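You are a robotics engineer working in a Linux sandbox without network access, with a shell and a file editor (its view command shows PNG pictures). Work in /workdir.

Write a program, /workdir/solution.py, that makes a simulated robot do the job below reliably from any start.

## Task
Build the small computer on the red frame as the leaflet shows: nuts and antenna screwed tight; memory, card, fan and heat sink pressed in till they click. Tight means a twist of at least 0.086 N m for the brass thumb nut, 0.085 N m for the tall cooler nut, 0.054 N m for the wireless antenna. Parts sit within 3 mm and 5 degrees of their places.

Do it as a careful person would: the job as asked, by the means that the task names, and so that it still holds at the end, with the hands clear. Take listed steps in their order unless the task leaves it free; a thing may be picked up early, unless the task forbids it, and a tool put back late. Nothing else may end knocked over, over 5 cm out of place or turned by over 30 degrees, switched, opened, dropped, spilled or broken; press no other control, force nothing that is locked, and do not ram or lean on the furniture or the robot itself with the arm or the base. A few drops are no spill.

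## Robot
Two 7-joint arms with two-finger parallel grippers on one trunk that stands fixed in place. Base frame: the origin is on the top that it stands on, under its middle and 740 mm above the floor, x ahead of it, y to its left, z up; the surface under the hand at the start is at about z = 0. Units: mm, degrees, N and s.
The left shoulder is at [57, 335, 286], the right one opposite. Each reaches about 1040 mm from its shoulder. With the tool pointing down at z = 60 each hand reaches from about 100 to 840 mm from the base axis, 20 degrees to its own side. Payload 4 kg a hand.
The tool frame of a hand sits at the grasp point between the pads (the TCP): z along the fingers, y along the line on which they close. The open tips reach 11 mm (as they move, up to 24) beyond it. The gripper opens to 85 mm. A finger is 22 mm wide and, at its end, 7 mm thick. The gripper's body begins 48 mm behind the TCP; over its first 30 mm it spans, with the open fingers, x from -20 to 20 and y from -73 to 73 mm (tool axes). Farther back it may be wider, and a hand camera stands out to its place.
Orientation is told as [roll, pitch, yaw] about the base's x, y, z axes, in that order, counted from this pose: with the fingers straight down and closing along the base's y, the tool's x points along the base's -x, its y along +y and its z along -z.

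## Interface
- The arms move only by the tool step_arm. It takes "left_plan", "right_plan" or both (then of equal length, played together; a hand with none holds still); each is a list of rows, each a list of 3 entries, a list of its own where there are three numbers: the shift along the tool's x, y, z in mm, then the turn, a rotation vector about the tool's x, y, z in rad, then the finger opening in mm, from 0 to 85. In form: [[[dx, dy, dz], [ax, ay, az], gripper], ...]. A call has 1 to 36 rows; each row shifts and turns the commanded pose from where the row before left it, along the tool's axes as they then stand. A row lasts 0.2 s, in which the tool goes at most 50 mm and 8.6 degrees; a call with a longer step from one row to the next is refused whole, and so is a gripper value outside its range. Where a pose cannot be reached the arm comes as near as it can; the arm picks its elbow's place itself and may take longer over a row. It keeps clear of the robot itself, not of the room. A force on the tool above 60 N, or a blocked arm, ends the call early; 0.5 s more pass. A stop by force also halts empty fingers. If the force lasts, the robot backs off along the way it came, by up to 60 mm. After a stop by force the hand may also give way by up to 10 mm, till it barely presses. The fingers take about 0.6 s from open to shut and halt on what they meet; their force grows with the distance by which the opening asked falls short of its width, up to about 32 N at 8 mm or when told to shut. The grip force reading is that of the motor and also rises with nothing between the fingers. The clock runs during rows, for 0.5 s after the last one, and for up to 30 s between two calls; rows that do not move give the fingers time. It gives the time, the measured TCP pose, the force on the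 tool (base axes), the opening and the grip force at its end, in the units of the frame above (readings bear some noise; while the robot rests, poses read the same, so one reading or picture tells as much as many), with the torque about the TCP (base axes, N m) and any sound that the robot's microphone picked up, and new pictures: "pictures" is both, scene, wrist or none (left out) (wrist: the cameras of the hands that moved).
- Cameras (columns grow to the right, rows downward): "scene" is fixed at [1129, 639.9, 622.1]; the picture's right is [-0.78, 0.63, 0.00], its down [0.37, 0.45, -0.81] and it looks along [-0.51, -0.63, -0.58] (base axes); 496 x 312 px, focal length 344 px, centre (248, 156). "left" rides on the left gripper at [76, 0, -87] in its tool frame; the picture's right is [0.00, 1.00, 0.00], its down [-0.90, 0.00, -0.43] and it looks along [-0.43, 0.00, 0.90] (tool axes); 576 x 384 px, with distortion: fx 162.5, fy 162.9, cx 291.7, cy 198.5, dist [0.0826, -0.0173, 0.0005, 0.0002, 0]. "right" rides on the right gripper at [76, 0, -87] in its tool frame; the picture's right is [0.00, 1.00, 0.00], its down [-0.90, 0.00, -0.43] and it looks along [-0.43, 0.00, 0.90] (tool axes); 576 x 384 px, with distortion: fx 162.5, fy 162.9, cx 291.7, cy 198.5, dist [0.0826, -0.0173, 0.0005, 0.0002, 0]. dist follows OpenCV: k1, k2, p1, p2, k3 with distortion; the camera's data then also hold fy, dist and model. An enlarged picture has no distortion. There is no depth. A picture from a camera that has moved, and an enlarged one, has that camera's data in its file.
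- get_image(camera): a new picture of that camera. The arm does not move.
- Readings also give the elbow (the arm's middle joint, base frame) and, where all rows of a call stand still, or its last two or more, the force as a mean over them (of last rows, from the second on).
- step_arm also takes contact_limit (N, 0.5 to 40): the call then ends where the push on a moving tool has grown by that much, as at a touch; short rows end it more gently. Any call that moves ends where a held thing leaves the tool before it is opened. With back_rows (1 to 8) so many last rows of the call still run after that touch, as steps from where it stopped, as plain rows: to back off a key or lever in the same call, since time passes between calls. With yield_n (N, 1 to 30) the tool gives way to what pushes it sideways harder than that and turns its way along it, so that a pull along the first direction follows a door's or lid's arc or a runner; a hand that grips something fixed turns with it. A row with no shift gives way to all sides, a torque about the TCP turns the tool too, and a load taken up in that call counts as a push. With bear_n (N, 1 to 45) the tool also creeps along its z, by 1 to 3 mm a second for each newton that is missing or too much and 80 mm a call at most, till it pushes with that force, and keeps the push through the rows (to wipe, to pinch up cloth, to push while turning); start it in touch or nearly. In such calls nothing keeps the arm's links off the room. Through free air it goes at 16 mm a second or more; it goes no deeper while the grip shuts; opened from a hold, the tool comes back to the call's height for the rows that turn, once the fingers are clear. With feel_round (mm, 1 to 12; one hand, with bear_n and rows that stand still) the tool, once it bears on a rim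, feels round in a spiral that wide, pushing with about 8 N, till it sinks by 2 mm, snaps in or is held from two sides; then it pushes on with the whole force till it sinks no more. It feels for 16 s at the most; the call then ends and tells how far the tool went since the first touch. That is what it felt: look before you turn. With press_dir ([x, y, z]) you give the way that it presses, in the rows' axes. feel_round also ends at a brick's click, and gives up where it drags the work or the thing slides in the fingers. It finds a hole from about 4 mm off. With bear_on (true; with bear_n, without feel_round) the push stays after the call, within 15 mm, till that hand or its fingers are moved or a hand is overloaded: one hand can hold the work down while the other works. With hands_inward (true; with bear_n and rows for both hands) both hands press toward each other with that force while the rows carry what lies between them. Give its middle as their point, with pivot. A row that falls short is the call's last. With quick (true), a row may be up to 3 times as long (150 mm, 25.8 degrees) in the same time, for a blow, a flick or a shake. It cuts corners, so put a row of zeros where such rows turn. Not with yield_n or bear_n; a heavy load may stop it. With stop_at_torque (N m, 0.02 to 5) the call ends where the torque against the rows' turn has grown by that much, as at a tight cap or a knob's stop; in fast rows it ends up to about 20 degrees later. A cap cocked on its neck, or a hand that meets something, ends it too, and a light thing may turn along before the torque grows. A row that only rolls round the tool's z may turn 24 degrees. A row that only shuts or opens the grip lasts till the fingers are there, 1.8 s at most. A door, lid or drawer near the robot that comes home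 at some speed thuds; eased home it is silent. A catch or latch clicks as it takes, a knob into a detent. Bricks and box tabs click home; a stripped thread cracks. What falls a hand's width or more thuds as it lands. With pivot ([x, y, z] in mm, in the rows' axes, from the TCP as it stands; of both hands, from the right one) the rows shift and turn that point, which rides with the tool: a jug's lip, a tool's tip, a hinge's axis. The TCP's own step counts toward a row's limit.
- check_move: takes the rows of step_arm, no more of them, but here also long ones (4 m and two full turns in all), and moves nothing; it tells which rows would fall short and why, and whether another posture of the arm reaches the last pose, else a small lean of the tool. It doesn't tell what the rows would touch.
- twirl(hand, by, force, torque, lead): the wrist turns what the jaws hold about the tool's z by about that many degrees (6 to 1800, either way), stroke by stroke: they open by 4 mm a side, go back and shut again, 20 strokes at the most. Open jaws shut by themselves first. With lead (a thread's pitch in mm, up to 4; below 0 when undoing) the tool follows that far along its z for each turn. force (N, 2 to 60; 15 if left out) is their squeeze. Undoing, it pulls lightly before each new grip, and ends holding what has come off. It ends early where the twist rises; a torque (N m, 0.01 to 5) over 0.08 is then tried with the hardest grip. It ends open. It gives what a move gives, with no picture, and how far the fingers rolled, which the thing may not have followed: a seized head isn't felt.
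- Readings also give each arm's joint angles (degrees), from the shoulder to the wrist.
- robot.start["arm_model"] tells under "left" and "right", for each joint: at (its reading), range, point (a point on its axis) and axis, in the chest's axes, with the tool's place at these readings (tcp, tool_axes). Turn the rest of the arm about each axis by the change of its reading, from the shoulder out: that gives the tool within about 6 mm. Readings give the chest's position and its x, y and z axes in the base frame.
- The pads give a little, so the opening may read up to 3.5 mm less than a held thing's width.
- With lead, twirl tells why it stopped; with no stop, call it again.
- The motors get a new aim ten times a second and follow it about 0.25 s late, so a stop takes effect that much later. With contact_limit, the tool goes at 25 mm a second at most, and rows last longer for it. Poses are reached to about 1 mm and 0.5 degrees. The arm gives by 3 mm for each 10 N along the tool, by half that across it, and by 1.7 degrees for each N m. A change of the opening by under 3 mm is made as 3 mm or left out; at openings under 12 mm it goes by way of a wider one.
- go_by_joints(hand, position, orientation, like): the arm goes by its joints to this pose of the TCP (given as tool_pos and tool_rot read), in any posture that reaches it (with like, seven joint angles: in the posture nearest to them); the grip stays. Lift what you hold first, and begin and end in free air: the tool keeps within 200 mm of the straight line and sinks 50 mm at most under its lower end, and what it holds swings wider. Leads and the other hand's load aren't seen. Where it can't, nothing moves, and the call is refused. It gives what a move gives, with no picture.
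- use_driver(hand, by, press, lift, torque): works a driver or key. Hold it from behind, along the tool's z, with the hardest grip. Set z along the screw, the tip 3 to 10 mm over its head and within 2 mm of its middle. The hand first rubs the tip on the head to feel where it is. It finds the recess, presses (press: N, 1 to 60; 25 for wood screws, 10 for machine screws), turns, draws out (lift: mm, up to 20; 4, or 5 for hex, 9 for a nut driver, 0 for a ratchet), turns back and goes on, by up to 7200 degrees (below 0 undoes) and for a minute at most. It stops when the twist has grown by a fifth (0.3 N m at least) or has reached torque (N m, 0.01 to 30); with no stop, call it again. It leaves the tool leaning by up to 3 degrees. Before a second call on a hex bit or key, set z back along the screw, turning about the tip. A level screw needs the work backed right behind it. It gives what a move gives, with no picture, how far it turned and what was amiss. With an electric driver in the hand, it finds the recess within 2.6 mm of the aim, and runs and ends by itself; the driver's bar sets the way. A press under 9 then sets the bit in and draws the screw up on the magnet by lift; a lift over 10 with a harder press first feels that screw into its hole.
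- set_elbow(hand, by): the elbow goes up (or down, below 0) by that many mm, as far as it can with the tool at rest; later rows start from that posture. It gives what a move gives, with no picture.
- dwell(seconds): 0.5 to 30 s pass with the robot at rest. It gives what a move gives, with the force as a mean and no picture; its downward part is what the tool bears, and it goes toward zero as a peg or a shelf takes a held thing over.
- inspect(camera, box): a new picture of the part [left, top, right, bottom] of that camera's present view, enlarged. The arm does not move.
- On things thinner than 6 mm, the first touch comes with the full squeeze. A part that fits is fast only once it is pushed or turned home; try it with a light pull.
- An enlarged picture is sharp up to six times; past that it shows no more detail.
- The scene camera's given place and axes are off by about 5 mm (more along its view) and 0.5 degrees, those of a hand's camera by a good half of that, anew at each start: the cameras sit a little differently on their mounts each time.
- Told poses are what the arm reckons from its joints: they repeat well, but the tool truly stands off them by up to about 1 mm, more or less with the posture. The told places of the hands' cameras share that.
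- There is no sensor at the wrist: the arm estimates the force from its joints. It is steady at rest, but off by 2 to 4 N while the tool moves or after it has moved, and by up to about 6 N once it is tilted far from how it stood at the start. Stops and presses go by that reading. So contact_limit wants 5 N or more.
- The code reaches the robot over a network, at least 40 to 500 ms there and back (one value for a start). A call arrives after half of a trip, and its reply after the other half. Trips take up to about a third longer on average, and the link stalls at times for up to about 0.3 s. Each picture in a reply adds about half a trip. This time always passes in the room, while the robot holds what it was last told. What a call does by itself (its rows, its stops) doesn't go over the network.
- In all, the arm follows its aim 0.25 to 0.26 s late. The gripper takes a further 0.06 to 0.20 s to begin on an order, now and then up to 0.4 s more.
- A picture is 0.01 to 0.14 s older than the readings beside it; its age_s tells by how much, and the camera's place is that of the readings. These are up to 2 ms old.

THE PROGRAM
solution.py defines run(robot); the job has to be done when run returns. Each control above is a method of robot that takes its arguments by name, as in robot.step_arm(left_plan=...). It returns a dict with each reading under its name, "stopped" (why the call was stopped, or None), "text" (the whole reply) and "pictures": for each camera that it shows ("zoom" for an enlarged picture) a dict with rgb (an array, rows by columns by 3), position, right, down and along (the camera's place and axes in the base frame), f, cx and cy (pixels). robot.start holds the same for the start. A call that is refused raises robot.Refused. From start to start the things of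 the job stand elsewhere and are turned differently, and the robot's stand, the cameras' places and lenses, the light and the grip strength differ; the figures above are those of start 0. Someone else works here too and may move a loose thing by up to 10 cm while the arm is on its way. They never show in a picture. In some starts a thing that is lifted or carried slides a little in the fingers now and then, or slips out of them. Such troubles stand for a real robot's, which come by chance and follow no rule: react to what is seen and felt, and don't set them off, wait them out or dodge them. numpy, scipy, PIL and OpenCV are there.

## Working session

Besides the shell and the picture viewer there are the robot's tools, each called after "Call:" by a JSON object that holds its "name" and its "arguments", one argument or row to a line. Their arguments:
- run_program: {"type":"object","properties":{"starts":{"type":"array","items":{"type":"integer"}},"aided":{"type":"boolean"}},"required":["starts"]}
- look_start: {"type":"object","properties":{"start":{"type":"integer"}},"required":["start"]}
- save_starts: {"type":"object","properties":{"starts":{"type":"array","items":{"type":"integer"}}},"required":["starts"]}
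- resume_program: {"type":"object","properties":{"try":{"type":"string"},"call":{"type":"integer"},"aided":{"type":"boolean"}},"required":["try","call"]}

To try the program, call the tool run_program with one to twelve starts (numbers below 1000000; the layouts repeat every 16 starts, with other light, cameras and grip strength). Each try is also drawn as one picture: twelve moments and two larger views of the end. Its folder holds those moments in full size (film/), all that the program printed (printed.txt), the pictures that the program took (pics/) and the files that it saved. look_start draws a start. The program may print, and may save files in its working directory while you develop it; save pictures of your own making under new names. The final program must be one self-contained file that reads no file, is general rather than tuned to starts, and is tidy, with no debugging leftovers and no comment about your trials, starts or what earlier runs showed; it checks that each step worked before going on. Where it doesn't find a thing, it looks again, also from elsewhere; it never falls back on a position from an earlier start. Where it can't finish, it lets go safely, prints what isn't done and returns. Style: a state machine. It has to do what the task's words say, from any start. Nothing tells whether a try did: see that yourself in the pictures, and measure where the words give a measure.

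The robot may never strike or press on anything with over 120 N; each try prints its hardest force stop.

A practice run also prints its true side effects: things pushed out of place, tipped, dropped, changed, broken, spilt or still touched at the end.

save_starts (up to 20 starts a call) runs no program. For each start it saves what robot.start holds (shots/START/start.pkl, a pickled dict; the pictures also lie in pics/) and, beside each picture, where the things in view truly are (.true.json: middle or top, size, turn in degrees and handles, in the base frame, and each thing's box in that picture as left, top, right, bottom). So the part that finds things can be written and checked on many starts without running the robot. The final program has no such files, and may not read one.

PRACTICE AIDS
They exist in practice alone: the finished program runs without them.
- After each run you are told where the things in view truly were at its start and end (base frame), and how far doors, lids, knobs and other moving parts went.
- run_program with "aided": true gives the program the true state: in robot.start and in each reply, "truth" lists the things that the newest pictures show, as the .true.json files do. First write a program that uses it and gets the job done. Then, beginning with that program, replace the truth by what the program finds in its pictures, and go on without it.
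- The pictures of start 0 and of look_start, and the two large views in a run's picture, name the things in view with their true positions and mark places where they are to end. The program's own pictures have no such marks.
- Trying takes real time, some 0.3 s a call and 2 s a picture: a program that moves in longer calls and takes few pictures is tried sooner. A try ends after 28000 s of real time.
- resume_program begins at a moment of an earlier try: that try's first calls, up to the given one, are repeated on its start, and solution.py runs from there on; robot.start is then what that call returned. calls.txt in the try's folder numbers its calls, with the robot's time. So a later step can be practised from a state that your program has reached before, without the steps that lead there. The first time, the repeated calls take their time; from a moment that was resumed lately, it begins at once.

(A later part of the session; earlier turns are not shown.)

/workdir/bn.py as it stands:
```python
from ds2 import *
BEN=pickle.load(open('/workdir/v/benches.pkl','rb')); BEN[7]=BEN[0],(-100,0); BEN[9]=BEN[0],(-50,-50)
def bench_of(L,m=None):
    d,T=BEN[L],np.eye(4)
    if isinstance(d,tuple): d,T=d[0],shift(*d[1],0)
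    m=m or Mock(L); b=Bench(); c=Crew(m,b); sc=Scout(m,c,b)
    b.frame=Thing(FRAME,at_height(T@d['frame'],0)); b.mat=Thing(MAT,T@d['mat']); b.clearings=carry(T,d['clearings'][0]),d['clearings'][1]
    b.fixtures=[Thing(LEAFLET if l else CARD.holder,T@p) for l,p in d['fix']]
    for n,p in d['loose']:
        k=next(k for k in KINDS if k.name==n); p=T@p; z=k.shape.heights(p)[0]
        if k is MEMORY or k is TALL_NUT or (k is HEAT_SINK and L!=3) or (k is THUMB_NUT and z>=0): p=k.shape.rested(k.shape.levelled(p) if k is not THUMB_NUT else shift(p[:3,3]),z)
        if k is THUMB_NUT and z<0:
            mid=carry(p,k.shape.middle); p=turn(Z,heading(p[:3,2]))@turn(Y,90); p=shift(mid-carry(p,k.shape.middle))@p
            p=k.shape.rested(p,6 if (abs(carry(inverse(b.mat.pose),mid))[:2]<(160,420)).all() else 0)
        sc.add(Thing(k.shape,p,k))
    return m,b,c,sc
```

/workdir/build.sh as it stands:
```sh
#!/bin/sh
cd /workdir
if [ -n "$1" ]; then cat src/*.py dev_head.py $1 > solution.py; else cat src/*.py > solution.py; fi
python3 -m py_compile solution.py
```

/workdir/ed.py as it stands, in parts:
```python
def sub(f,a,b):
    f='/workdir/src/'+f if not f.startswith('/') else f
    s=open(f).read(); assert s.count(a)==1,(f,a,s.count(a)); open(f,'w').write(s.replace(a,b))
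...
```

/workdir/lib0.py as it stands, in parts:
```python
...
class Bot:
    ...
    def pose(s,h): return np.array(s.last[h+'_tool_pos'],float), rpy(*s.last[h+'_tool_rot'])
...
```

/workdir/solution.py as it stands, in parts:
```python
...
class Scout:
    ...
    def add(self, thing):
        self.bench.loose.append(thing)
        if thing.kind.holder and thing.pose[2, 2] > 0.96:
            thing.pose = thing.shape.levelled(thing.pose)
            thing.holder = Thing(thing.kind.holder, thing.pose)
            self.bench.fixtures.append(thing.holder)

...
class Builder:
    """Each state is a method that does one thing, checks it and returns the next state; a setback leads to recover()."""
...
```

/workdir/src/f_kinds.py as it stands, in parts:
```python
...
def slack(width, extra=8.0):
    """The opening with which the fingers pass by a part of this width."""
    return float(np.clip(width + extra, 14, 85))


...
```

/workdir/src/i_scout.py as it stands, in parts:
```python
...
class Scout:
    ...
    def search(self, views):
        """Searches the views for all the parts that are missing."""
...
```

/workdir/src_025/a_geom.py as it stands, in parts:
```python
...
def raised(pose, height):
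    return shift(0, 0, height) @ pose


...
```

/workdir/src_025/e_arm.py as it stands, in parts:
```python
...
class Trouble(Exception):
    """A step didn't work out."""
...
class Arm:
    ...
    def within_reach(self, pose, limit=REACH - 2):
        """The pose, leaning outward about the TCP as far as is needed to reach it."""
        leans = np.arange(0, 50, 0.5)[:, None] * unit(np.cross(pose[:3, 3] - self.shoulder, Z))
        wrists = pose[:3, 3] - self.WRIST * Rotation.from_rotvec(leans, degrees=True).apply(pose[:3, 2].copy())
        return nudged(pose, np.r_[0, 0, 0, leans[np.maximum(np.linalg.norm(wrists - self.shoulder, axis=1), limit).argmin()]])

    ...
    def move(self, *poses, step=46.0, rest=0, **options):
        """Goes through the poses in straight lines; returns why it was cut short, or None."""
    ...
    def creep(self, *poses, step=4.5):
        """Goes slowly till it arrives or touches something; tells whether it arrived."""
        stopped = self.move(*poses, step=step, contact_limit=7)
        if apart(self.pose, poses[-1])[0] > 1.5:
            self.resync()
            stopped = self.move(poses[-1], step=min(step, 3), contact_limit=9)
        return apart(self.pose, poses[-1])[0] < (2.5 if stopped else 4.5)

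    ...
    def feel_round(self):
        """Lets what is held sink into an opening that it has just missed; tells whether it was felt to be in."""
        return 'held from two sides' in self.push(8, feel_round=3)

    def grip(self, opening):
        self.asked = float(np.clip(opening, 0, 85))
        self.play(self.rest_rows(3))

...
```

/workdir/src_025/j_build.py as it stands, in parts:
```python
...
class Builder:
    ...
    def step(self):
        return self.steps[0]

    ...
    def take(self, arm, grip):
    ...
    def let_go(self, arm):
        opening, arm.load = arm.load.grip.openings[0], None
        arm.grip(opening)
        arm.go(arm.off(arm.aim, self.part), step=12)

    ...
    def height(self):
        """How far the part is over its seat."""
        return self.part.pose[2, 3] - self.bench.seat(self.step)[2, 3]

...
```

```bash
cd /workdir && cat src/j_build.py
```

```text
# --------------------------------------------------------------------------
# The state machine.
# --------------------------------------------------------------------------

class Builder:
    """Each state is a method that does one thing, checks it and returns the next state; a setback leads to recover()."""

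    MOST_STATES = 600
    MOST_SETBACKS = 15      # in one step

    def __init__(self, robot):
        self.robot, self.bench = robot, Bench()
        self.crew = Crew(robot, self.bench)
        self.scout = Scout(robot, self.crew, self.bench)
        self.steps, self.arm = list(STEPS), self.crew.arms[0]
        self.part = self.leg = self.failed = None
        self.setbacks, self.turned = [], 0

    def run(self):
        state = self.prepare
        for _ in range(self.MOST_STATES):
            try:
                state = state()
            except (Trouble, self.robot.Refused) as trouble:
                state = self.set_back(state, trouble)
            if state is None:
                break
        self.finish()

    @property
    def step(self):
        return self.steps[0]

    def planner(self):
        return Planner(self.bench, self.crew, self.part, self.step)

    def doubt(self, what):
        """A setback for what one poor picture seems to show, unless that has just been looked into."""
        if self.setbacks[-1:] != [what]:
            raise Trouble(what)

    def align(self, views, point):
        if not self.scout.align(views, point, self.bench.host(self.step)):
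            self.doubt('the frame is not where it was')

    # -- finding the next part

    def prepare(self):
        for arm in self.crew.arms:
            arm.unwind()
        self.scout.find_frame()
        return self.survey

    def survey(self):
        self.scout.survey()
        return self.choose

    def choose(self):
        if not self.steps:
            return None
        parts = [thing for thing in self.bench.loose if thing.kind is self.step.kind]
        if not parts:
            self.part = None
            raise Trouble('it is nowhere to be seen')
        seat = self.bench.seat(self.step)[:3, 3]
        self.part, self.turned = min(parts, key=lambda part: np.linalg.norm(part.middle - seat)), 0
        return self.locate

    def locate(self):
        part, self.part = self.part, None
        self.part = self.scout.locate(part)
        if self.part is not part:
            raise Trouble('it is gone from where it was')
        if self.seated:
            return self.fasten
        self.scout.check_neighbours(self.part)
        return self.pick

    # -- picking it up and taking it along

    def pick(self):
        part = self.part
        arm, part.pose, grip, opening = self.planner().pick()
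        self.arm = arm
        self.crew.travel(arm, arm.off(part.pose @ grip.poses[0], part), opening)
        view = arm.look_at(part.corners, 15)
        slant = 1 - unit(part.middle - view.eye)[2] ** 2
        if not self.scout.confirm(part, view, (1, 1, 0.03 + slant ** 2, 0.02, 0.02, 1), 4, np.eye(4)):
            self.doubt('it is not where it was')
        goal = arm.within_reach(part.pose @ grip.poses[0], arm.REACH + 2)
        if part.kind.low and abs(part.pose[2, 2]) > 0.99:
            self.feel_for(arm, goal, opening)
        elif not arm.creep(arm.off(goal, part), goal):
            raise Trouble('the fingers met something')
        self.take(arm, grip)
        lifted = arm.within_reach(raised(arm.aim, 18), arm.REACH + 2)
        if arm.move(lifted, step=5, contact_limit=22) or lifted[2, 3] - arm.pose[2, 3] > 3.5:
            arm.creep(goal)
            self.let_go(arm)
            raise Trouble('it does not come up')
        return self.carry

    def shove(self):
        """Pushes a part that is hemmed in out into the open."""
        arm = self.arm = self.crew.nearest(self.part.middle)
        start, end = self.planner().shove(arm)
        self.crew.travel(arm, arm.off(start, self.part), 0)
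        if not arm.creep(start):
            raise Trouble('the fingers met something')
        self.part.pushes += ((self.part.middle, unit(gap(start, end)[:3])),)
        arm.move(end, step=5, contact_limit=11)
        way = gap(start, arm.pose)[:3] * (1, 1, 0)
        self.part.pose = self.planner().settled(shift(way - 11 * unit(way)) @ self.part.pose)
        arm.go(arm.off(shift(-3 * unit(way)) @ arm.aim, self.part), step=12)
        return self.locate

    def feel_for(self, arm, goal, opening):
        """Touches a low part's top with the shut fingers, and brings them round it at the height that this tells."""
        top = self.part.middle[2] + np.ptp(self.part.shape.bounds[:, 2]) / 2
        depth = top - carry(goal, tip_reach(0) * Z)[2]
        arm.grip(0)
        arm.go(raised(goal, depth + 5), step=8)
        arm.creep(raised(goal, depth - 8), step=3)
        height = arm.pose[2, 3] - depth
        arm.go(raised(goal, depth + 8), step=8)
        arm.grip(opening)
        if not -4.3 < height - goal[2, 3] < 1.7:
            raise Trouble('its top is not where it seems to be')
        if not arm.creep(at_height(goal, height + 1.5)):
            raise Trouble('the fingers met something')
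        arm.sink_to(height)

    def take(self, arm, grip):
        arm.grip(0)
        if not (-1.6 if self.part.kind.low else -4.5) < arm.opening - grip.widths[0] < 1.8:
            arm.grip(slack(max(grip.widths[0], arm.opening)))
            raise Trouble('the fingers did not shut on it')
        # The fingers centre and square the part across their faces; along them it stays where it was.
        miss = nudged(np.eye(4), gap(np.eye(4), inverse(arm.pose) @ self.part.pose @ grip.poses[0]) * (1, 0, 1, 0, 1, 0))
        arm.load = Load(self.part, grip, miss @ inverse(grip.poses[0]), arm.opening)
        self.check_load(arm, arm.look_at(self.part.corners, 15))

    def check_load(self, arm, view):
        """Tells whether the part is still held as it was meant to be; if not, the grip is taken as it now is."""
        load = arm.load
        if arm.twisted:
            raise Trouble('it has twisted in the fingers')
        self.scout.follow(load, view)
        distance, angle = apart(inverse(load.pose), load.grip.poses[0])
        if distance < (4.5 if load.part.kind.low else 3) and angle < 4:
            return True
        load.grip, load.slid = replace(load.grip, poses=inverse(load.pose)[None]), True
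        return False

    def carry(self):
        load = self.arm.load
        # A nut that is held aslant slides along the camera's line of sight, and it can't be seen how far.
        unsure = load.slid and self.step.thread is not None and load.pose[2, 2] > -0.9
        self.leg = self.planner().next_leg(self.arm, load.grip, 40 * (unsure or load.misses >= 2))
        return {'seat': self.line_up, 'rest': self.put_down, 'pass': self.pass_on}[self.leg.end]

    def put_down(self):
        arm, pose = self.arm, self.leg.pose
        self.crew.travel(arm, raised(pose, 14) @ inverse(arm.load.pose))
        if not self.check_load(arm, arm.look_at(self.part.corners, 15)):
            return self.carry
        arm.creep(raised(pose, -4) @ inverse(arm.load.pose))
        if self.part.pose[2, 3] > pose[2, 3] + 4:
            raise Trouble('something is in the way')
        self.let_go(arm)
        return self.locate

    def pass_on(self):
        giver, taker, part, grip = self.arm, self.crew.other(self.arm), self.part, self.leg.grip
        self.crew.travel(giver, self.leg.pose @ inverse(giver.load.pose))
        if not self.check_load(giver, giver.look_at(part.corners, 15)):
            return self.carry
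        try:
            self.crew.cross(taker, part.pose @ grip.poses[0] @ shift(0, 0, -90), slack(grip.widths[0], 12))
            taker.go(part.pose @ grip.poses[0] @ shift(0, 0, -40), step=20, rest=1)
            if not self.scout.confirm(part, taker.look_at(part.corners, 15), (1, 0.15, 1, 0.02, 1, 0.02), 20, giver.pose):
                raise Trouble('the other hand does not see it')
            goal = part.pose @ grip.poses[0]
            if not taker.creep(goal @ shift(0, 0, -35), goal):
                raise Trouble('the fingers met something')
            self.take(taker, grip)
        except Trouble:
            taker.load = None
            taker.grip(slack(grip.widths[0], 12))
            taker.move(taker.aim @ shift(0, 0, -90), step=20)
            raise
        opening, giver.load, self.arm = giver.load.grip.openings[0], None, taker
        giver.grip(opening)
        giver.go(giver.aim @ shift(0, 0, -70), step=20)
        self.crew.park(giver)
        self.check_load(taker, taker.look_at(part.corners, 15))
        return self.carry

    def let_go(self, arm):
        opening, arm.load = arm.load.grip.openings[0], None
        arm.grip(opening)
        arm.go(arm.off(arm.aim, self.part), step=12)

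    # -- putting it in

    def holding(self, pose):
        """The tool's pose that puts the held part at this pose over its seat."""
        seat = self.bench.seat(self.step)
        twin = at_height(inverse(seat) @ self.leg.pose, 0)
        return self.arm.within_reach(seat @ pose @ twin @ inverse(self.arm.load.pose), Arm.REACH + 3)

    def height(self):
        """How far the part is over its seat."""
        return self.part.pose[2, 3] - self.bench.seat(self.step)[2, 3]

    def line_up(self):
        arm, step, part = self.arm, self.step, self.part
        self.crew.travel(arm, self.holding(shift((step.mouth + 30) * Z)))
        for lower in (True, False):
            view = arm.look_at(np.vstack([part.corners, part.corners - self.height() * Z]), 40)
            if not self.check_load(arm, view):
                return self.carry
            self.align([view], self.bench.seat(step)[:3, 3])
            if lower:
                arm.go(self.holding(shift((step.mouth + 5) * Z)), step=12, rest=2)
        return self.seat

    def seat(self):
        arm, step = self.arm, self.step
        arm.heard.clear()
        arm.load.misses += 1
        if step.snug:
            self.ease_in()
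        else:
            arm.go(self.holding(shift((step.mouth + 2.5) * Z)), rest=1)
        grip, lead_in = arm.load.grip, step.mouth - step.rest
        tips = carry(grip.poses[0], tip_reach(grip.widths[0]) * Z)[2]
        arm.creep(self.holding(shift((max(step.rest, -tips) - 3.5) * Z)), step=1.6)
        if tips < 0:
            # Finger tips that stand out below the part touch down before it does, so it can't be felt into its place.
            if self.height() > step.mouth + 1.5:
                raise Trouble('it does not go in')
        elif self.height() > step.rest + min(0.5 * lead_in, 2.2):
            felt = arm.feel_round()
            if self.height() > step.rest + (min(0.85 * lead_in, 4) if felt else min(0.65 * lead_in, 3)):
                raise Trouble('it does not go in')
        if step.thread and self.height() < step.rest - 2.8:
            raise Trouble('it went down beside its thread')
        for force in (20, 25) if step.press_at else ():
            if not self.clicked:
                arm.push(force)
        self.let_go(arm)
        return self.mount if step.press_at and self.clicked else self.verify

    def ease_in(self):
        arm, relief = self.arm, self.bench.relief(self.part)
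        ways = np.array([[self.holding(pose) for pose in self.step.easing(way)] for way in (1, -1)])
        deepest = ways[:, 20]
        way = ways[np.argmin(np.minimum(arm.effort(deepest), 20) + relief.cramp(deepest, arm.load.grip[[0, 0]]))]
        arm.go(raised(way[0], 2), step=8, rest=1)
        if arm.move(*way, contact_limit=16):
            raise Trouble('it catches on the rim')

    @property
    def clicked(self):
        return any(re.search('snap|click', sound) for sound in self.arm.heard)

    def verify(self):
        views = self.scout.examine(self.part)
        self.align(views, self.part.middle)
        if not self.scout.match(self.part, views):
            raise Trouble('it is not to be seen in its place')
        if not self.seated:
            raise Trouble('it sits {:.1f} mm aside, {:.1f} mm high and {:.0f} degrees off'.format(*self.misfit()))
        return self.fasten

    def misfit(self):
        return self.part.kind.offset(self.part.pose, self.bench.seat(self.step))

    @property
    def seated(self):
        aside, over, angle = self.misfit()
        return aside < 2.2 and -3 < over < self.step.rest + 2.2 and angle < self.step.lean

    def fasten(self):
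        return self.screw if self.step.thread else self.press if self.step.press_at and not self.clicked else self.mount

    def press(self):
        """Presses a part home from above with the shut fingers."""
        arm, part = self.arm, self.part
        poses = np.array([arm.aimed(carry(part.pose, self.step.press_at), tip_reach(0), roll) for roll in range(-120, 121, 30)])
        pose = poses[np.argmax(np.minimum(self.bench.relief(part).headroom(poses, hand_skin(0.0, 0.0), 3), 6) - arm.effort(poses))]
        self.crew.travel(arm, arm.within_reach(raised(pose, 14), arm.REACH + 2), 0)
        arm.creep(raised(pose, -6))
        for force in (24, 32, 42):
            if not self.clicked:
                arm.push(force)
        arm.go(raised(pose, 14))
        if not self.clicked:
            raise Trouble('it does not click')
        return self.mount

    def screw(self):
        """Runs a nut most of the way down in long strokes, and tightens it by feel."""
        step, thread, part = self.step, self.step.thread, self.part
        middle = (thread.tips + thread.top) / 2

        def grasp(arm, roll):
            return arm.aimed(carry(self.bench.seat(step), middle * Z), tip_reach(thread.width) - middle + thread.tips, roll)

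        def awkwardness(arm):
            return angle_between(grasp(arm, 0)[:3, 2], -Z) + 2 * min(arm.effort(grasp(arm, 0)), 20) + 0.3 * (arm is not self.arm)

        arm = self.arm = min(self.crew.arms, key=awkwardness)
        self.crew.travel(arm, arm.off(grasp(arm, -100), part), slack(thread.width))
        self.align([arm.look_at(part.corners, 45)], part.middle)
        if not arm.creep(arm.off(grasp(arm, -100), part), grasp(arm, -100)):
            raise Trouble('the fingers met something')
        free_run = 360 * step.rest / thread.pitch - 350
        for _ in range(12):
            degrees = min(160 - arm.roll, free_run - self.turned)
            if degrees > 20:
                self.turned += degrees
                arm.stroke(degrees, arm.roll + degrees + (160 if free_run - self.turned > 20 else 60), thread.width, thread.pitch)
        stops = 0
        for _ in range(6):
            arm.go(grasp(arm, arm.posture(arm.aim)[3]), step=5)
            self.turned += 1
            stops = (stops + 1) * arm.twirl(by=720, force=15, torque=thread.torque, lead=thread.pitch)
            if stops == 2:
                arm.go(arm.off(arm.aim, part), step=12)
                return self.mount
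        raise Trouble('it does not get tight')

    def mount(self):
        part, step = self.part, self.steps.pop(0)
        seat = self.bench.seat(step)
        part.pose = seat if step.thread or step.press_at else at_height(part.shape.levelled(part.pose), seat[2, 3])
        self.bench.loose.remove(part)
        self.bench.mounted.append(part)
        self.part, self.setbacks = None, []
        for arm in self.crew.arms:
            arm.heard.clear()
        return self.choose

    # -- when something goes wrong

    def set_back(self, state, trouble):
        self.setbacks.append(str(trouble))
        print(f'{self.step.kind.name}, {state.__name__}: {trouble}')
        if state != self.recover:
            self.failed = state
        if isinstance(trouble, Dropped):
            self.arm.load = None
            floor = self.bench.relief(self.part).heights(self.part.middle)
            self.part.pose = self.part.shape.rested(self.part.pose, float(floor))
        if len(self.setbacks) > self.MOST_SETBACKS:
            return None
        return self.shove if isinstance(trouble, HemmedIn) else self.recover

    def recover(self):
        arm, failed = self.arm, self.failed
        if not arm.load and not arm.asked:
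            arm.grip(slack(arm.opening))
        if failed in (self.line_up, self.seat, self.verify, self.press, self.screw):
            self.scout.check_frame(arm)
        if arm.load and (arm.twisted or failed == self.carry or arm.load.misses >= 4):
            self.unload()
        if arm.load:
            return self.carry
        if failed == self.prepare:
            return self.prepare
        if self.part is None:
            return self.survey
        return self.screw if self.turned else self.locate

    def finish(self):
        """Puts down what is still held, takes the hands away and tells what isn't done."""
        for action in (self.unload, *(partial(self.crew.park, arm) for arm in (self.arm, self.crew.other(self.arm)))):
            try:
                action()
            except (Trouble, self.robot.Refused) as trouble:
                print(f'while finishing: {trouble}')
        left = [step.kind.name for step in self.steps]
        print('Not done: ' + ', '.join(left) + '.' if left else 'The computer is built.')

    def unload(self):
        arm = self.arm
        if arm.load:
            pose = self.planner().dumping()
            self.crew.travel(arm, arm.within_reach(raised(pose, 30) @ inverse(arm.load.pose)))
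            arm.creep(raised(arm.aim, -45))
            self.let_go(arm)


def run(robot):
    Builder(robot).run()
```

```bash
cd /workdir && cp src_025/b_shapes.py src_025/f_kinds.py src_025/i_scout.py src/ && cat src/e_arm.py && cat runs/*025*start126*/printed.txt 2>/dev/null | head -40; ls runs | tail -15
```

```text
# --------------------------------------------------------------------------
# The arms.
# --------------------------------------------------------------------------

class Trouble(Exception):
    """A step didn't work out."""


class Dropped(Trouble):
    """The held thing is no longer between the fingers."""


class HemmedIn(Trouble):
    """There is no room for the fingers round a thing."""


@dataclass
class Load:
    """A part in a hand: the grip that was meant, its pose in the tool's frame, the fingers' opening and the marks that
    it showed when it was taken, how often it has missed its seat since, and whether it has slid."""
    part: object
    grip: object
    pose: np.ndarray
    opening: float
    marks: np.ndarray = None
    misses: int = 0
    slid: bool = False


class Arm:
    """One arm with its gripper and its camera."""

    UPPER, FORE, WRIST = 420.8, 314.4, 309.5    # shoulder to elbow, elbow to wrist, wrist to TCP
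    REACH = 728.0                               # shoulder to wrist, with the elbow still a little bent
    GIVE = np.array([0.15, 0.15, 0.3])          # mm for each newton, along the tool's axes
    MOUNT = shift(76.35, 0, -87.25) @ turn(Y, -25.5) @ turn(Z, 90)      # the camera, as told, in the tool's frame

    def __init__(self, robot, name):
        self.robot, self.name = robot, name
        self.side = 1 if name == 'left' else -1
        start = robot.start
        self.shoulder = np.add(start['chest position'], start['arm_model'][name]['point'][1])
        self.heard, self.load, self.asked = [], None, 85.0
        self.lens, self.mount_error, self.tones = View(start['pictures'][name]), np.eye(4), None
        self.anchor, self.bias = np.zeros((2, 3))       # added to the places told of the camera and of the tool
        self.note(start)
        self.resync()
        self.rest_pose = self.posed((400, 500 * self.side, 330), -Z, 0)

    # -- readings

    def note(self, reply):
        position, angles = reply[self.name + '_tool_pos'], reply[self.name + '_tool_rot']
        self.pose = shift(position + self.bias)
        self.pose[:3, :3] = Rotation.from_euler('xyz', angles, degrees=True).as_matrix() @ DOWNWARD[:3, :3]
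        self.opening = reply[self.name + '_grip_width']
        self.roll = self.side * reply[self.name + '_joint angles'][6]
        self.said = reply['text']
        self.heard += re.findall(r'heard: (.*)', self.said)
        if self.load:
            self.load.part.pose = self.pose @ self.load.pose

    def resync(self):
        self.aim, self.samples = self.pose, 1

    @property
    def twisted(self):
        """Whether the fingers' opening tells that the load no longer lies between them as it did."""
        return abs(self.opening - self.load.opening) > 2.5

    # -- reach

    def limbs(self, poses):
        """Where the elbow, held up, and the wrist are."""
        wrist = poses[..., :3, 3] - self.WRIST * poses[..., :3, 2]
        stretch = np.linalg.norm(wrist - self.shoulder, axis=-1, keepdims=True)
        way = (wrist - self.shoulder) / stretch
        along = np.minimum((stretch ** 2 + self.FORE ** 2 - self.UPPER ** 2) / (2 * stretch), self.FORE)
        return wrist - along * way + np.sqrt(np.maximum(self.FORE ** 2 - along ** 2, 0)) * unit(Z - way[..., 2:] * way), wrist

    def posture(self, poses):
        """The wrist's distance from the shoulder and the angles of its three joints; at a roll of 0 the camera is outermost."""
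        elbow, wrist = self.limbs(poses)
        forearm, axis = unit(wrist - elbow), poses[..., :3, 2]
        hinge = unit(np.cross(forearm, axis))
        return (np.linalg.norm(wrist - self.shoulder, axis=-1), angle_about(forearm, unit(np.cross(Z, wrist - self.shoulder)), hinge),
                angle_between(forearm, axis), angle_about(axis, hinge, -poses[..., :3, 1]))

    def effort(self, poses, lift=0.0, beyond=0.0):
        """How awkward these poses are; infinite where the arm can't take them or rise from them by the lift. They may be
        so far beyond its reach, where a slight lean does no harm."""
        stretch, twist, bend, roll = self.posture(raised(poses, lift))
        elbow, wrist = self.limbs(poses)
        able = ((stretch > 265) & (stretch <= self.REACH + beyond) & (np.abs(twist) < 110) & (bend > 12) & (bend < 110) & (np.abs(roll) < 150)
                & (self.side * wrist[..., 1] > -290) & (self.side * poses[..., 1, 3] > -300))
        excess = [(stretch - 700) / 40, (np.abs(roll) - 100) / 50, (40 - bend) / 25, (np.abs(twist) - 70) / 40]
        return np.where(able, (np.maximum(excess, 0) ** 2).sum(0), np.inf)

    def posed(self, position, axis, roll):
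        pose = axes_pose(position, np.cross(axis, np.subtract(position, self.shoulder)), axis)
        return pose @ turn(Z, roll - self.posture(pose)[3])

    def within_reach(self, pose, limit=REACH - 2):
        """The pose, leaning outward about the TCP as far as is needed to reach it."""
        leans = np.arange(0, 50, 0.5)[:, None] * unit(np.cross(pose[:3, 3] - self.shoulder, Z))
        wrists = pose[:3, 3] - self.WRIST * Rotation.from_rotvec(leans, degrees=True).apply(pose[:3, 2].copy())
        return nudged(pose, np.r_[0, 0, 0, leans[np.maximum(np.linalg.norm(wrists - self.shoulder, axis=1), limit).argmin()]])

    def aimed(self, point, back, roll):
        """The tool pointing at a point from so far back, as upright as the arm can hold it."""
        axis = self.within_reach(self.posed(point + back * Z, -Z, roll))[:3, 2]
        return self.posed(point - back * axis, axis, roll)

    def off(self, pose, part, spare=8.0):
        """The tool's pose, drawn up along its fingers' faces till their tips are over the part."""
        way = unit(Z - pose[2, 1] * pose[:3, 1])
        lowest = carry(pose, box_corners(((-11, -20, 0), (11, 20, 25.5))))[:, 2].min()
        return self.within_reach(shift(way / way[2] * max(part.corners[:, 2].max() + spare - lowest, spare)) @ pose, self.REACH + 2)

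    def sweep(self, start, end):
        """Poses from start to end, along which the hand rolls the way that its last joint allows."""
        first, last = self.posture(start)[3], self.posture(end)[3]
        first -= 360 * round((first - self.roll) / 360)
        count = 1 + int(max(abs(last - first) / 16, apart(start, end)[0] / 45, angle_between(start[:3, 2], end[:3, 2]) / 12))
        poses = []
        for share in np.arange(1, count) / count:
            between = start + share * (end - start)
            poses.append(self.within_reach(self.posed(between[:3, 3], unit(between[:3, 2]), first + share * (last - first))))
        return poses + [end]

    # -- moves

    def rows(self, poses, step):
        """Rows through the poses; a number among them is the fingers' opening from there on."""
        rows, here = [], self.aim
        for goal in poses:
            if np.ndim(goal) == 0:
                self.asked = float(goal)
                continue
            distance, angle = apart(here, goal)
            count = int(np.ceil(max(distance / step, angle / 8.4) - 1e-4))
            stride = gap(here, goal) / max(count, 1)
            for _ in range(count):
                axes = here[:3, :3].T
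                rows.append([(axes @ stride[:3]).tolist(), np.radians(axes @ stride[3:]).tolist(), self.asked])
                here = nudged(here, stride)
        return rows

    def rest_rows(self, count):
        return [[[0, 0, 0], [0, 0, 0], self.asked]] * count

    def roll_rows(self, degrees, advance=0.0):
        count = max(1, int(np.ceil(abs(degrees) / 23.5)))
        return [[[0, 0, advance / count], [0, 0, np.radians(degrees / count)], self.asked]] * count

    def play(self, rows, **options):
        """Runs rows; returns why they were cut short, or None."""
        for first in range(0, len(rows), 36):
            reply = self.robot.step_arm(**{self.name + '_plan': rows[first:first + 36]}, **options)
            self.note(reply)
            if reply['stopped']:
                self.resync()
            if self.load and ('left the tool' in self.said or self.opening < self.load.grip.widths[0] - 5):
                raise Dropped('it slipped out of the fingers')
            if reply['stopped']:
                return reply['stopped']
        return None

    def move(self, *poses, step=46.0, rest=0, **options):
        """Goes through the poses in straight lines; returns why it was cut short, or None."""
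        stopped = self.play(self.rows(poses, step) + self.rest_rows(rest), **options)
        distance, angle = apart(self.pose, poses[-1])
        if stopped or distance > 3 or angle > 2:
            self.resync()
        else:
            # The rows count from the commanded pose, which the readings show only to within the joints' play.
            self.samples = min(self.samples + 1, 3)
            self.aim = nudged(poses[-1], gap(poses[-1], self.pose) / self.samples)
        return stopped

    def go(self, *poses, **options):
        """A move through free air, which has to arrive."""
        stopped = self.move(*poses, **options)
        if not stopped and 3 < apart(self.pose, poses[-1])[0] < 30:
            stopped = self.move(poses[-1], step=15, rest=2)
        distance, angle = apart(self.pose, poses[-1])
        if stopped or distance > 6 or angle > 4:
            raise Trouble(f'the {self.name} arm did not arrive ({stopped or "out of reach"})')

    def creep(self, *poses, step=4.5):
        """Goes slowly till it arrives or touches something; tells whether it arrived."""
        stopped = self.move(*poses, step=step, contact_limit=7)
        if apart(self.pose, poses[-1])[0] > 1.5:
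            self.resync()
            stopped = self.move(poses[-1], step=min(step, 3), contact_limit=9)
        return apart(self.pose, poses[-1])[0] < (2.5 if stopped else 4.5)

    def sink_to(self, height):
        """Comes straight down to a height, as exactly as the joints' friction allows."""
        for _ in range(7):
            over = self.pose[2, 3] - height
            if -0.6 < over < 0.45:
                break
            aim = raised(self.aim, -over + (2.5 if over < 0 else 0.5 if over > 1.5 else 0))
            if not self.play(self.rows([aim], 3) + self.rest_rows(1)):
                self.aim = aim

    def push(self, force, **options):
        """Pushes straight down with this force, from a touch, and lets up again; returns what the robot said of it."""
        stopped = self.play(self.rest_rows(10), bear_n=force, press_dir=(-self.pose[2, :3]).tolist(), **options)
        said = self.said
        self.resync()
        if not stopped:
            self.aim = self.pose @ shift(-force * self.GIVE * self.pose[2, :3])
            self.move(self.pose, step=3)
        return said

    def feel_round(self):
        """Lets what is held sink into an opening that it has just missed; tells whether it was felt to be in."""
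        return 'held from two sides' in self.push(8, feel_round=3)

    def grip(self, opening):
        self.asked = float(np.clip(opening, 0, 85))
        self.play(self.rest_rows(3))

    def stroke(self, degrees, back, width, pitch):
        """Turns what is between the fingers, following its thread, lets go of it and rolls back."""
        advance, self.asked = pitch * degrees / 360, width - 2
        rows = self.rest_rows(2) + self.roll_rows(degrees, advance) + self.rest_rows(2)
        self.asked = slack(width)
        stopped = self.play(rows + self.rest_rows(2) + self.roll_rows(-back, -advance) + self.rest_rows(1))
        self.resync()
        if stopped:
            raise Trouble(f'the turning was stopped ({stopped})')

    def twirl(self, **options):
        """Tells whether the twist rose to the torque that was asked for."""
        self.note(self.robot.twirl(hand=self.name, **options))
        self.resync()
        self.asked = min(self.opening, 85.0)
        return 'rose to the torque' in self.said

    def unwind(self):
        """Goes by the joints to a plain posture, elbow up, at the arm's own side."""
        goal = self.rest_pose
        angles = Rotation.from_matrix(goal[:3, :3] @ DOWNWARD[:3, :3]).as_euler('xyz', degrees=True)
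        like = [-self.side * heading(goal[:3, 3] - self.shoulder), 10, 0, 90, 0, 80, 0]
        try:
            self.note(self.robot.go_by_joints(hand=self.name, position=goal[:3, 3].tolist(), orientation=angles.tolist(), like=like))
            self.resync()
        except self.robot.Refused:
            self.go(*self.sweep(self.aim, goal))

    # -- pictures

    def look(self, box):
        picture = self.robot.inspect(camera=self.name, box=[round(v) for v in box])['pictures']['zoom']
        view = View({**picture, 'position': picture['position'] + self.anchor}, self.mount_error, self.tones, opening=self.opening)
        view.tool = view.told @ inverse(self.MOUNT)
        # The tool's readings stand a little off its camera's; they are brought into line with the pictures.
        miss = gap(self.pose, view.tool)[:3]
        self.bias, self.pose = self.bias + miss / 2, view.tool
        self.aim = shift(miss / 2) @ self.aim
        return view

    def look_at(self, points, margin=10.0):
        """An enlarged picture that takes in these points."""
        camera = self.pose @ self.MOUNT @ self.mount_error
        pixels = self.lens.project(np.atleast_2d(points), camera)
        size = np.array([self.lens.width, self.lens.height])
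        spare = margin * self.lens.focal[0] / np.linalg.norm(np.mean(np.atleast_2d(points), 0) - camera[:3, 3])
        low, high = np.clip(pixels.min(0) - spare, 0, size), np.clip(pixels.max(0) + spare, 0, size)
        half = size * np.clip(((high - low) / size).max(), 1 / 6, 0.8) / 2
        middle = np.clip((low + high) / 2, half, size - half)
        return self.look([*(middle - half), *(middle + half)])
processor, verify: it sits 2.0 mm aside, 1.7 mm high and 4 degrees off
graphics card, seat: it does not go in
graphics card, recover: the right arm did not arrive (stopped in row 3 (right hand): the arm was blocked; the commanded pose is now the measured one)
graphics card, recover: the right arm did not arrive (stopped in row 4 (right hand): the arm was blocked; the commanded pose is now the measured one)
graphics card, recover: the right arm did not arrive (stopped in row 4 (right hand): the arm was blocked; the commanded pose is now the measured one)
graphics card, recover: the right arm did not arrive (stopped in row 4 (right hand): the arm was blocked; the commanded pose is now the measured one)
graphics card, recover: the right arm did not arrive (stopped in row 3 (right hand): the arm was blocked; the commanded pose is now the measured one)
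graphics card, recover: the right arm did not arrive (stopped in row 4 (right hand): the arm was blocked; the commanded pose is now the measured one)
graphics card, recover: the right arm did not arrive (stopped in row 4 (right hand): the arm was blocked; the commanded pose is now the measured one)
graphics card, recover: the right arm did not arrive (stopped in row 3 (right hand): the arm was blocked; the commanded pose is now the measured one)
graphics card, recover: the right arm did not arrive (stopped in row 3 (right hand): the arm was blocked; the commanded pose is now the measured one)
graphics card, recover: it slipped out of the fingers
graphics card, locate: it is gone from where it was
The computer is built.
024_start123
024_start124
024_start125
025_start119
025_start121
025_start126
025_start127
025_start128
025_start129
025_start130
025_start131
025_start132
025_start134
025_start138
025_start140
```

```bash
cd /workdir && grep -n "def check_frame" -A32 src/i_scout.py; sed -n '/^STEPS/,$p' src/f_kinds.py
```

```text
344:    def check_frame(self, arm):
345-        """Looks at the whole frame, and searches for it if it has been moved."""
346-        frame, near = self.bench.frame, range(-110, 111, 10)
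347-        self.crew.travel(arm, arm.within_reach(arm.posed(frame.middle + (-30, 0, 210), -Z, 90 * arm.side), 715))
348-        views = [arm.look_at(frame.corners, 70)]
349-        if not self.align(views, frame.middle, frame):
350-            poses = scattered(frame.pose, FRAME, near, near, range(-20, 21, 5))
351-            self.bench.move_frame(likeliest(Likeness(FRAME, views), poses, (6, 6, 0, 0, 0, 2), 7)[0] @ inverse(frame.pose))
352-            if not self.align(views, frame.middle, frame):
353-                raise Trouble('the frame cannot be made out')
STEPS = (
    Step(MOTHERBOARD, None, (0, 0, BOARD_SEAT), 11.5),
    *(Step(THUMB_NUT, None, (x, y, BOARD_SEAT + 1.6), 9.5, 4.3, thread=Thread(0.7, 0.12, 14.8, 7.5, 16), lean=12) for x, y in POSTS[:2]),
    Step(HEAT_SINK, MOTHERBOARD, (36.2, -40, 1.9), 4.5, 1.0, press_at=(0, 0, 17)),
    Step(PROCESSOR, MOTHERBOARD, (-25, -5, 4.6), 4.0, lean=2.5),
    Step(COOLER, MOTHERBOARD, (-25, -5, 10.5), 17.0),
    *(Step(TALL_NUT, MOTHERBOARD, (x, -5, 12.8), 13.5, 4.9, thread=Thread(0.7, 0.12, 14, 25.5, 36), lean=12) for x in (15, -65)),
    Step(FAN, COOLER, (0, 0, 22.0), 4.5, 1.0, press_at=(0, 0, 15)),
    *(Step(MEMORY, MOTHERBOARD, (-12.9, y, 2.0), 7.0, 2.5, press_at=(0, 0, 37.2)) for y in (45.9, 69.9)),
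    Step(ANTENNA, MOTHERBOARD, (-30.3, -74.6, 31.6), 8.0, 3.7, thread=Thread(1.3, 0.082, 12, 14, 31), lean=12),
    Step(CARD, MOTHERBOARD, (67, -10, 2.0), 7.5, 1.2, press_at=(-5, 0, 64)),
    *(Step(DRIVE, None, (x, 148, PLATE_TOP), 20.5, snug=True) for x in (82, 42)),
    Step(SUPPLY, None, (-42, 148, PLATE_TOP), 8.0, snug=True),
)
```

```bash
cd /workdir && grep -n -i -E "snap|click|blocked|two sides|feel" runs/025_start126/calls.txt | cut -c1-260 | tail -24
```

```text
(no output)
```

```bash
cd /workdir && cat t96.py; wc -l runs/025_start126/calls.txt; tail -150 runs/025_start126/calls.txt | cut -c1-200 | head -90
```

```text
from dq import *
run=sys.argv[1]; a,b=map(float,sys.argv[2:4]); n=-1; out=[]
for c in (l.split() for l in open(f'runs/{run}/calls.txt')):
    n+=c[3]=='inspect'
    if a<=float(c[1])<=b:
        if c[3]=='inspect':
            v=raw_view(run,n); out.append(f'\n pic{n} #{c[0]} t{c[1]} {np.round(v.tool[:3,3])} z{np.round(v.tool[:3,2],2)} y{np.round(v.tool[:3,1],1)} |')
        else: out.append(c[1])
print(*out)
639 runs/025_start126/calls.txt
490 1460.3 s step_arm
491 1471.6 s twirl
492 1473.3 s step_arm
493 1475.7 s step_arm
494 1475.9 s inspect
495 1479.3 s step_arm
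496 1479.5 s inspect
497 1485.2 s step_arm
498 1493.3 s step_arm
499 1494.2 s step_arm
500 1494.3 s inspect
501 1496.8 s step_arm
502 1498.2 s step_arm
503 1498.4 s inspect
504 1500.0 s step_arm
505 1502.0 s step_arm
506 1509.5 s step_arm
507 1509.8 s inspect
508 1513.4 s step_arm
509 1514.9 s step_arm
510 1515.1 s inspect
511 1518.2 s step_arm
512 1519.7 s step_arm
513 1519.9 s inspect
514 1521.5 s step_arm
515 1522.9 s step_arm
516 1525.9 s step_arm
517 1526.0 s inspect
518 1527.6 s step_arm
519 1531.9 s step_arm
520 1532.1 s inspect
521 1534.8 s step_arm
522 1534.9 s inspect
523 1536.9 s step_arm
524 1538.4 s step_arm
525 1540.4 s step_arm
526 1546.1 s step_arm
527 1548.0 s step_arm
528 1550.0 s step_arm
529 1552.2 s step_arm
530 1554.2 s step_arm
531 1556.0 s step_arm
532 1558.0 s step_arm
533 1560.0 s step_arm
534 1562.0 s step_arm
535 1563.8 s step_arm
536 1565.6 s step_arm
537 1567.1 s step_arm
538 1569.2 s step_arm
539 1570.5 s step_arm
540 1570.6 s inspect
541 1573.5 s step_arm
542 1573.6 s inspect
543 1577.1 s step_arm
544 1577.3 s inspect
545 1580.3 s step_arm
546 1580.5 s inspect
547 1583.9 s step_arm
548 1584.1 s inspect
549 1589.2 s step_arm
550 1589.4 s inspect
551 1592.9 s step_arm
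552 1593.0 s inspect
553 1595.9 s step_arm
554 1596.0 s inspect
555 1599.5 s step_arm
556 1599.6 s inspect
557 1602.2 s step_arm
558 1602.4 s inspect
559 1605.8 s step_arm
560 1606.0 s inspect
561 1612.9 s step_arm
562 1615.5 s step_arm
563 1615.7 s inspect
564 1619.1 s step_arm
565 1619.3 s inspect
566 1624.7 s step_arm
567 1624.9 s inspect
568 1628.0 s step_arm
569 1630.0 s step_arm
570 1630.2 s inspect
571 1631.8 s step_arm
572 1633.0 s step_arm
573 1636.6 s step_arm
574 1636.8 s inspect
575 1639.3 s step_arm
576 1639.5 s inspect
577 1641.7 s step_arm
578 1649.4 s step_arm
579 1652.5 s step_arm
```

```bash
cd /workdir && python3 - <<'E'
from ed import *
f='j_build.py'
sub(f,"""        self.take(arm, grip)
        lifted = arm.within_reach(raised(arm.aim, 18), arm.REACH + 2)
        if arm.move(lifted, step=5, contact_limit=22) or lifted[2, 3] - arm.pose[2, 3] > 3.5:
            arm.creep(goal)
            self.let_go(arm)
            raise Trouble('it does not come up')
        return self.carry
""","""        self.take(arm, grip)
        if not self.lift(arm):
            raise Trouble('it does not come up')
        return self.carry

    def lift(self, arm):
        \"\"\"Tells whether the load comes up under a light pull; if not, it is let go of where it is.\"\"\"
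        start = arm.aim
        lifted = arm.within_reach(raised(start, 18), arm.REACH + 2)
        if arm.move(lifted, step=5, contact_limit=22) or lifted[2, 3] - arm.pose[2, 3] > 3.5:
            arm.creep(start)
            self.let_go(arm)
        return arm.load is not None
""")
sub(f,"""        elif self.height() > step.rest + min(0.5 * lead_in, 2.2):
            felt = arm.feel_round()
            if self.height() > step.rest""","""        elif not self.clicked and self.height() > step.rest + min(0.5 * lead_in, 2.2):
            felt = arm.feel_round()
            if not self.clicked and self.height() > step.rest""")
sub(f,"return self.mount if step.press_at and self.clicked else self.verify","return self.mount if self.clicked else self.verify")
sub(f,"""        return any(re.search('snap|click', sound) for sound in self.arm.heard)""","""        return bool(self.step.press_at) and any(re.search('snap|click', sound) for sound in self.arm.heard)""")
sub(f,"""            arm.grip(slack(arm.opening))
        if failed in (""","""            arm.grip(slack(arm.opening))
        if arm.load and failed == self.seat and self.height() < self.step.mouth and not self.lift(arm):
            return self.verify
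        if failed in (""")
E
diff src/j_build.py src_025/j_build.py; ./build.sh; cat t20.py | head -40; (OMP_NUM_THREADS=1 timeout 100 python3 t16.py 7 | tail -5)
```

```text
98,105c98
<         if not self.lift(arm):
<             raise Trouble('it does not come up')
<         return self.carry
< 
<     def lift(self, arm):
<         """Tells whether the load comes up under a light pull; if not, it is let go of where it is."""
<         start = arm.aim
<         lifted = arm.within_reach(raised(start, 18), arm.REACH + 2)
---
>         lifted = arm.within_reach(raised(arm.aim, 18), arm.REACH + 2)
107c100
<             arm.creep(start)
---
>             arm.creep(goal)
109c102,103
<         return arm.load is not None
---
>             raise Trouble('it does not come up')
>         return self.carry
251c245
<         elif not self.clicked and self.height() > step.rest + min(0.5 * lead_in, 2.2):
---
>         elif self.height() > step.rest + min(0.5 * lead_in, 2.2):
253c247
<             if not self.clicked and self.height() > step.rest + (min(0.85 * lead_in, 4) if felt else min(0.65 * lead_in, 3)):
---
>             if self.height() > step.rest + (min(0.85 * lead_in, 4) if felt else min(0.65 * lead_in, 3)):
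261c255
<         return self.mount if self.clicked else self.verify
---
>         return self.mount if step.press_at and self.clicked else self.verify
274c268
<         return bool(self.step.press_at) and any(re.search('snap|click', sound) for sound in self.arm.heard)
---
>         return any(re.search('snap|click', sound) for sound in self.arm.heard)
373,374d366
<         if arm.load and failed == self.seat and self.height() < self.step.mouth and not self.lift(arm):
<             return self.verify
import sys,os; sys.path.insert(0,'/workdir'); from mock import Mock
os.chdir('/tmp'); import solution; solution.run(Mock(0))
  cpu grip off by [ 0.   0.   1.3 -0.  -0.  -0. ] [40.] left 0
The computer is built.
7 t 1108 calls 417 pics 139 cpu 38 rss 165
```

```bash
cd /workdir && cat > t99.py <<'E'
import sys,os; sys.path.insert(0,'/workdir'); from mock import Mock
src=open('/workdir/t16.py').read()
import solution as S
seen=set(); plain=S.Builder.let_go
def let_go(self,arm):
    if sys._getframe(1).f_code.co_name=='seat' and len(self.steps) not in seen:
        seen.add(len(self.steps)); raise S.Trouble('forced: it does not go in (h %.1f)'%self.height())
    plain(self,arm)
S.Builder.let_go=let_go
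exec(src)
E
(OMP_NUM_THREADS=1 timeout 100 python3 t99.py 0 | grep -v "grip off" | tail -24) & (OMP_NUM_THREADS=1 timeout 60 python3 t20.py | tail -3); wait
```

```text
motherboard, survey: the left camera does not show the frame as expected
motherboard, survey: the left camera does not show the frame as expected
Not done: motherboard, brass thumb nut, brass thumb nut, heat sink, processor, cooler, tall cooler nut, tall cooler nut, fan, memory module, memory module, antenna, graphics card, drive, drive, power supply.
```

```bash
cd /workdir && OMP_NUM_THREADS=1 timeout 40 python3 -u t99.py 0 > v/t99.txt 2>&1; cut -c1-170 v/t99.txt | tail -24; cat t16.py | head -60
```

```text
from bn import *
Arm.GIVE=np.zeros(3)
class M2(Mock):
    def step_arm(s,**k):
        B=s.B; a=B.arm; n=a.name; stop=None; rows=k.get(n+'_plan'); heard=''
        r=Mock.step_arm(s,**k)
        for h in B.crew.arms:
            if s.w[h.name]==0 and B.part is not None and s.state in('pick','pass_on','line_up','seat','put_down','carry','unload') :
                s.w[h.name]=h.load.grip.widths[0] if h.load else s.width
        if a.load and s.state in('seat','put_down') and rows:
            z=(s.pose[n]@a.load.pose)[2,3]; fl=B.bench.seat(B.step)[2,3]+B.step.rest if s.state=='seat' else B.leg.pose[2,3]
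            if z<fl: s.pose[n]=raised(s.pose[n],fl-z); stop='contact' if 'contact_limit' in k else None
        if s.state=='feel_for' and s.w[n]==0 and rows:
            over=carry(s.pose[n],(tip_reach(0)-1.3)*Z)[2]-B.part.corners[:,2].max()
            if over<0: s.pose[n]=raised(s.pose[n],-over); stop='contact'
        if s.state in('seat','press') and rows and 'bear_n' in k and (s.state=='press' or s.k%2): heard='heard: snap'
        # hands apart?
        L,R=s.pose['left'],s.pose['right']
        if within((inverse(L)@R)[None],skin(hand_solids(float(s.w['right'])),14),hand_solids(float(s.w['left'])),3)[0]: print('  HANDS TOUCH',s.state)
        r=s.reply(); r['stopped']=stop; r['text']=heard; return r
    def twirl(s,hand,**k):
        s.t+=12; r=s.reply(); r['text']='stopped: the twist at the wrist rose to the torque asked for'; return r
    def inspect(s,camera,box): s.pics+=1; return Mock.inspect(s,camera,box)
for L in [int(a) for a in sys.argv[1:]]:
    m=M2(L); m.k=L; m.pics=0; m.state=''; B=m.B=Builder(m); _,b,_,_=bench_of(L); t0=time.process_time(); sc=B.scout
    def survey(): B.bench.__dict__.update(b.__dict__)
    sc.survey=survey; sc.find_frame=lambda:None
    def stub(name,result):
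        real=getattr(sc,name)
        def f(*a,**k):
            keep=[(t,t.pose) for t in B.bench.things()]; ld=[(h.load,h.load.pose) for h in B.crew.arms if h.load]
            if L==0: real(*a,**k)
            for t,p in keep: t.pose=p
            for l,p in ld: l.pose=p
            return result
        setattr(sc,name,f)
    for n,r in(('match',True),('confirm',True),('follow',(0,0)),('align',True)): stub(n,r)
    def spy(name):
        real=getattr(Builder,name)
        def f(*a):
            m.state=name
            if name=='take' and B.part.kind.low: print('  cpu grip off by',gap(a[0].pose,B.part.pose@a[1].poses[0]).round(1),a[1].widths,a[0].name,round(angle_between(a[0].pose[:3,2],-Z)))
            if name=='take': m.state='pick'; m.width=a[1].widths[0]
            return real(B,*a)
        f.__name__=name; setattr(B,name,f)
    for n in 'locate pick feel_for take carry put_down pass_on line_up seat verify press screw mount recover unload'.split(): spy(n)
    B.run(); print(L,'t %.0f calls %d pics %d cpu %.0f rss %d'%(m.t,m.calls/2,m.pics,time.process_time()-t0,rss()),flush=True)
```

```bash
cd /workdir && OMP_NUM_THREADS=1 timeout 25 python3 -u t99.py 7 > v/t99.txt 2>&1; cut -c1-170 v/t99.txt | tail -24
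```

```text
  cpu grip off by [ 0.   0.   1.3 -0.  -0.  -0. ] [40.] left 0
```

```bash
cd /workdir && head -5 bn.py mock.py | cut -c1-200; sed -i 's/^import solution as S/import bn as S/' t99.py && OMP_NUM_THREADS=1 timeout 20 python3 -u t99.py 7 > v/t99.txt 2>&1; cut -c1-170 v/t99.txt | tail -24
```

```text
==> bn.py <==
from ds2 import *
BEN=pickle.load(open('/workdir/v/benches.pkl','rb')); BEN[7]=BEN[0],(-100,0); BEN[9]=BEN[0],(-50,-50)
def bench_of(L,m=None):
    d,T=BEN[L],np.eye(4)
    if isinstance(d,tuple): d,T=d[0],shift(*d[1],0)

==> mock.py <==
"""A kinematic stand-in for the robot, to catch errors before a real try."""
from ds import *
class Mock:
    class Refused(Exception): pass
    def __init__(s,k):
motherboard, seat: forced: it does not go in (h 0.0)
motherboard, recover: it slipped out of the fingers
brass thumb nut, seat: forced: it does not go in (h 4.3)
brass thumb nut, recover: it slipped out of the fingers
```

```bash
cd /workdir && sed -i "s/^exec(src)/S.Scout.check_frame=lambda s,a: print('  frame checked, load',a.load is not None)\nexec(src.replace(\"'carry','unload')\",\"'carry','unload','recover')\"))/" t99.py && sed -i "s/    if sys._getframe(1).f_code.co_name=='seat'/    if sys._getframe(1).f_code.co_name=='seat' and len(self.steps) in (16,15,13)/" t99.py && OMP_NUM_THREADS=1 timeout 14 python3 -u t99.py 7 > v/t99.txt 2>&1; cut -c1-170 v/t99.txt | tail -24; ./build.sh; grep -c "dev_head\|TRUTH" solution.py
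```

```text
motherboard, seat: forced: it does not go in (h 0.0)
  frame checked, load True
brass thumb nut, seat: forced: it does not go in (h 4.3)
  frame checked, load True
0
```

```bash
cd /workdir && cp solution.py clean_026.py && rm -rf src_026 && cp -r src src_026
```

```text
(no output)
```

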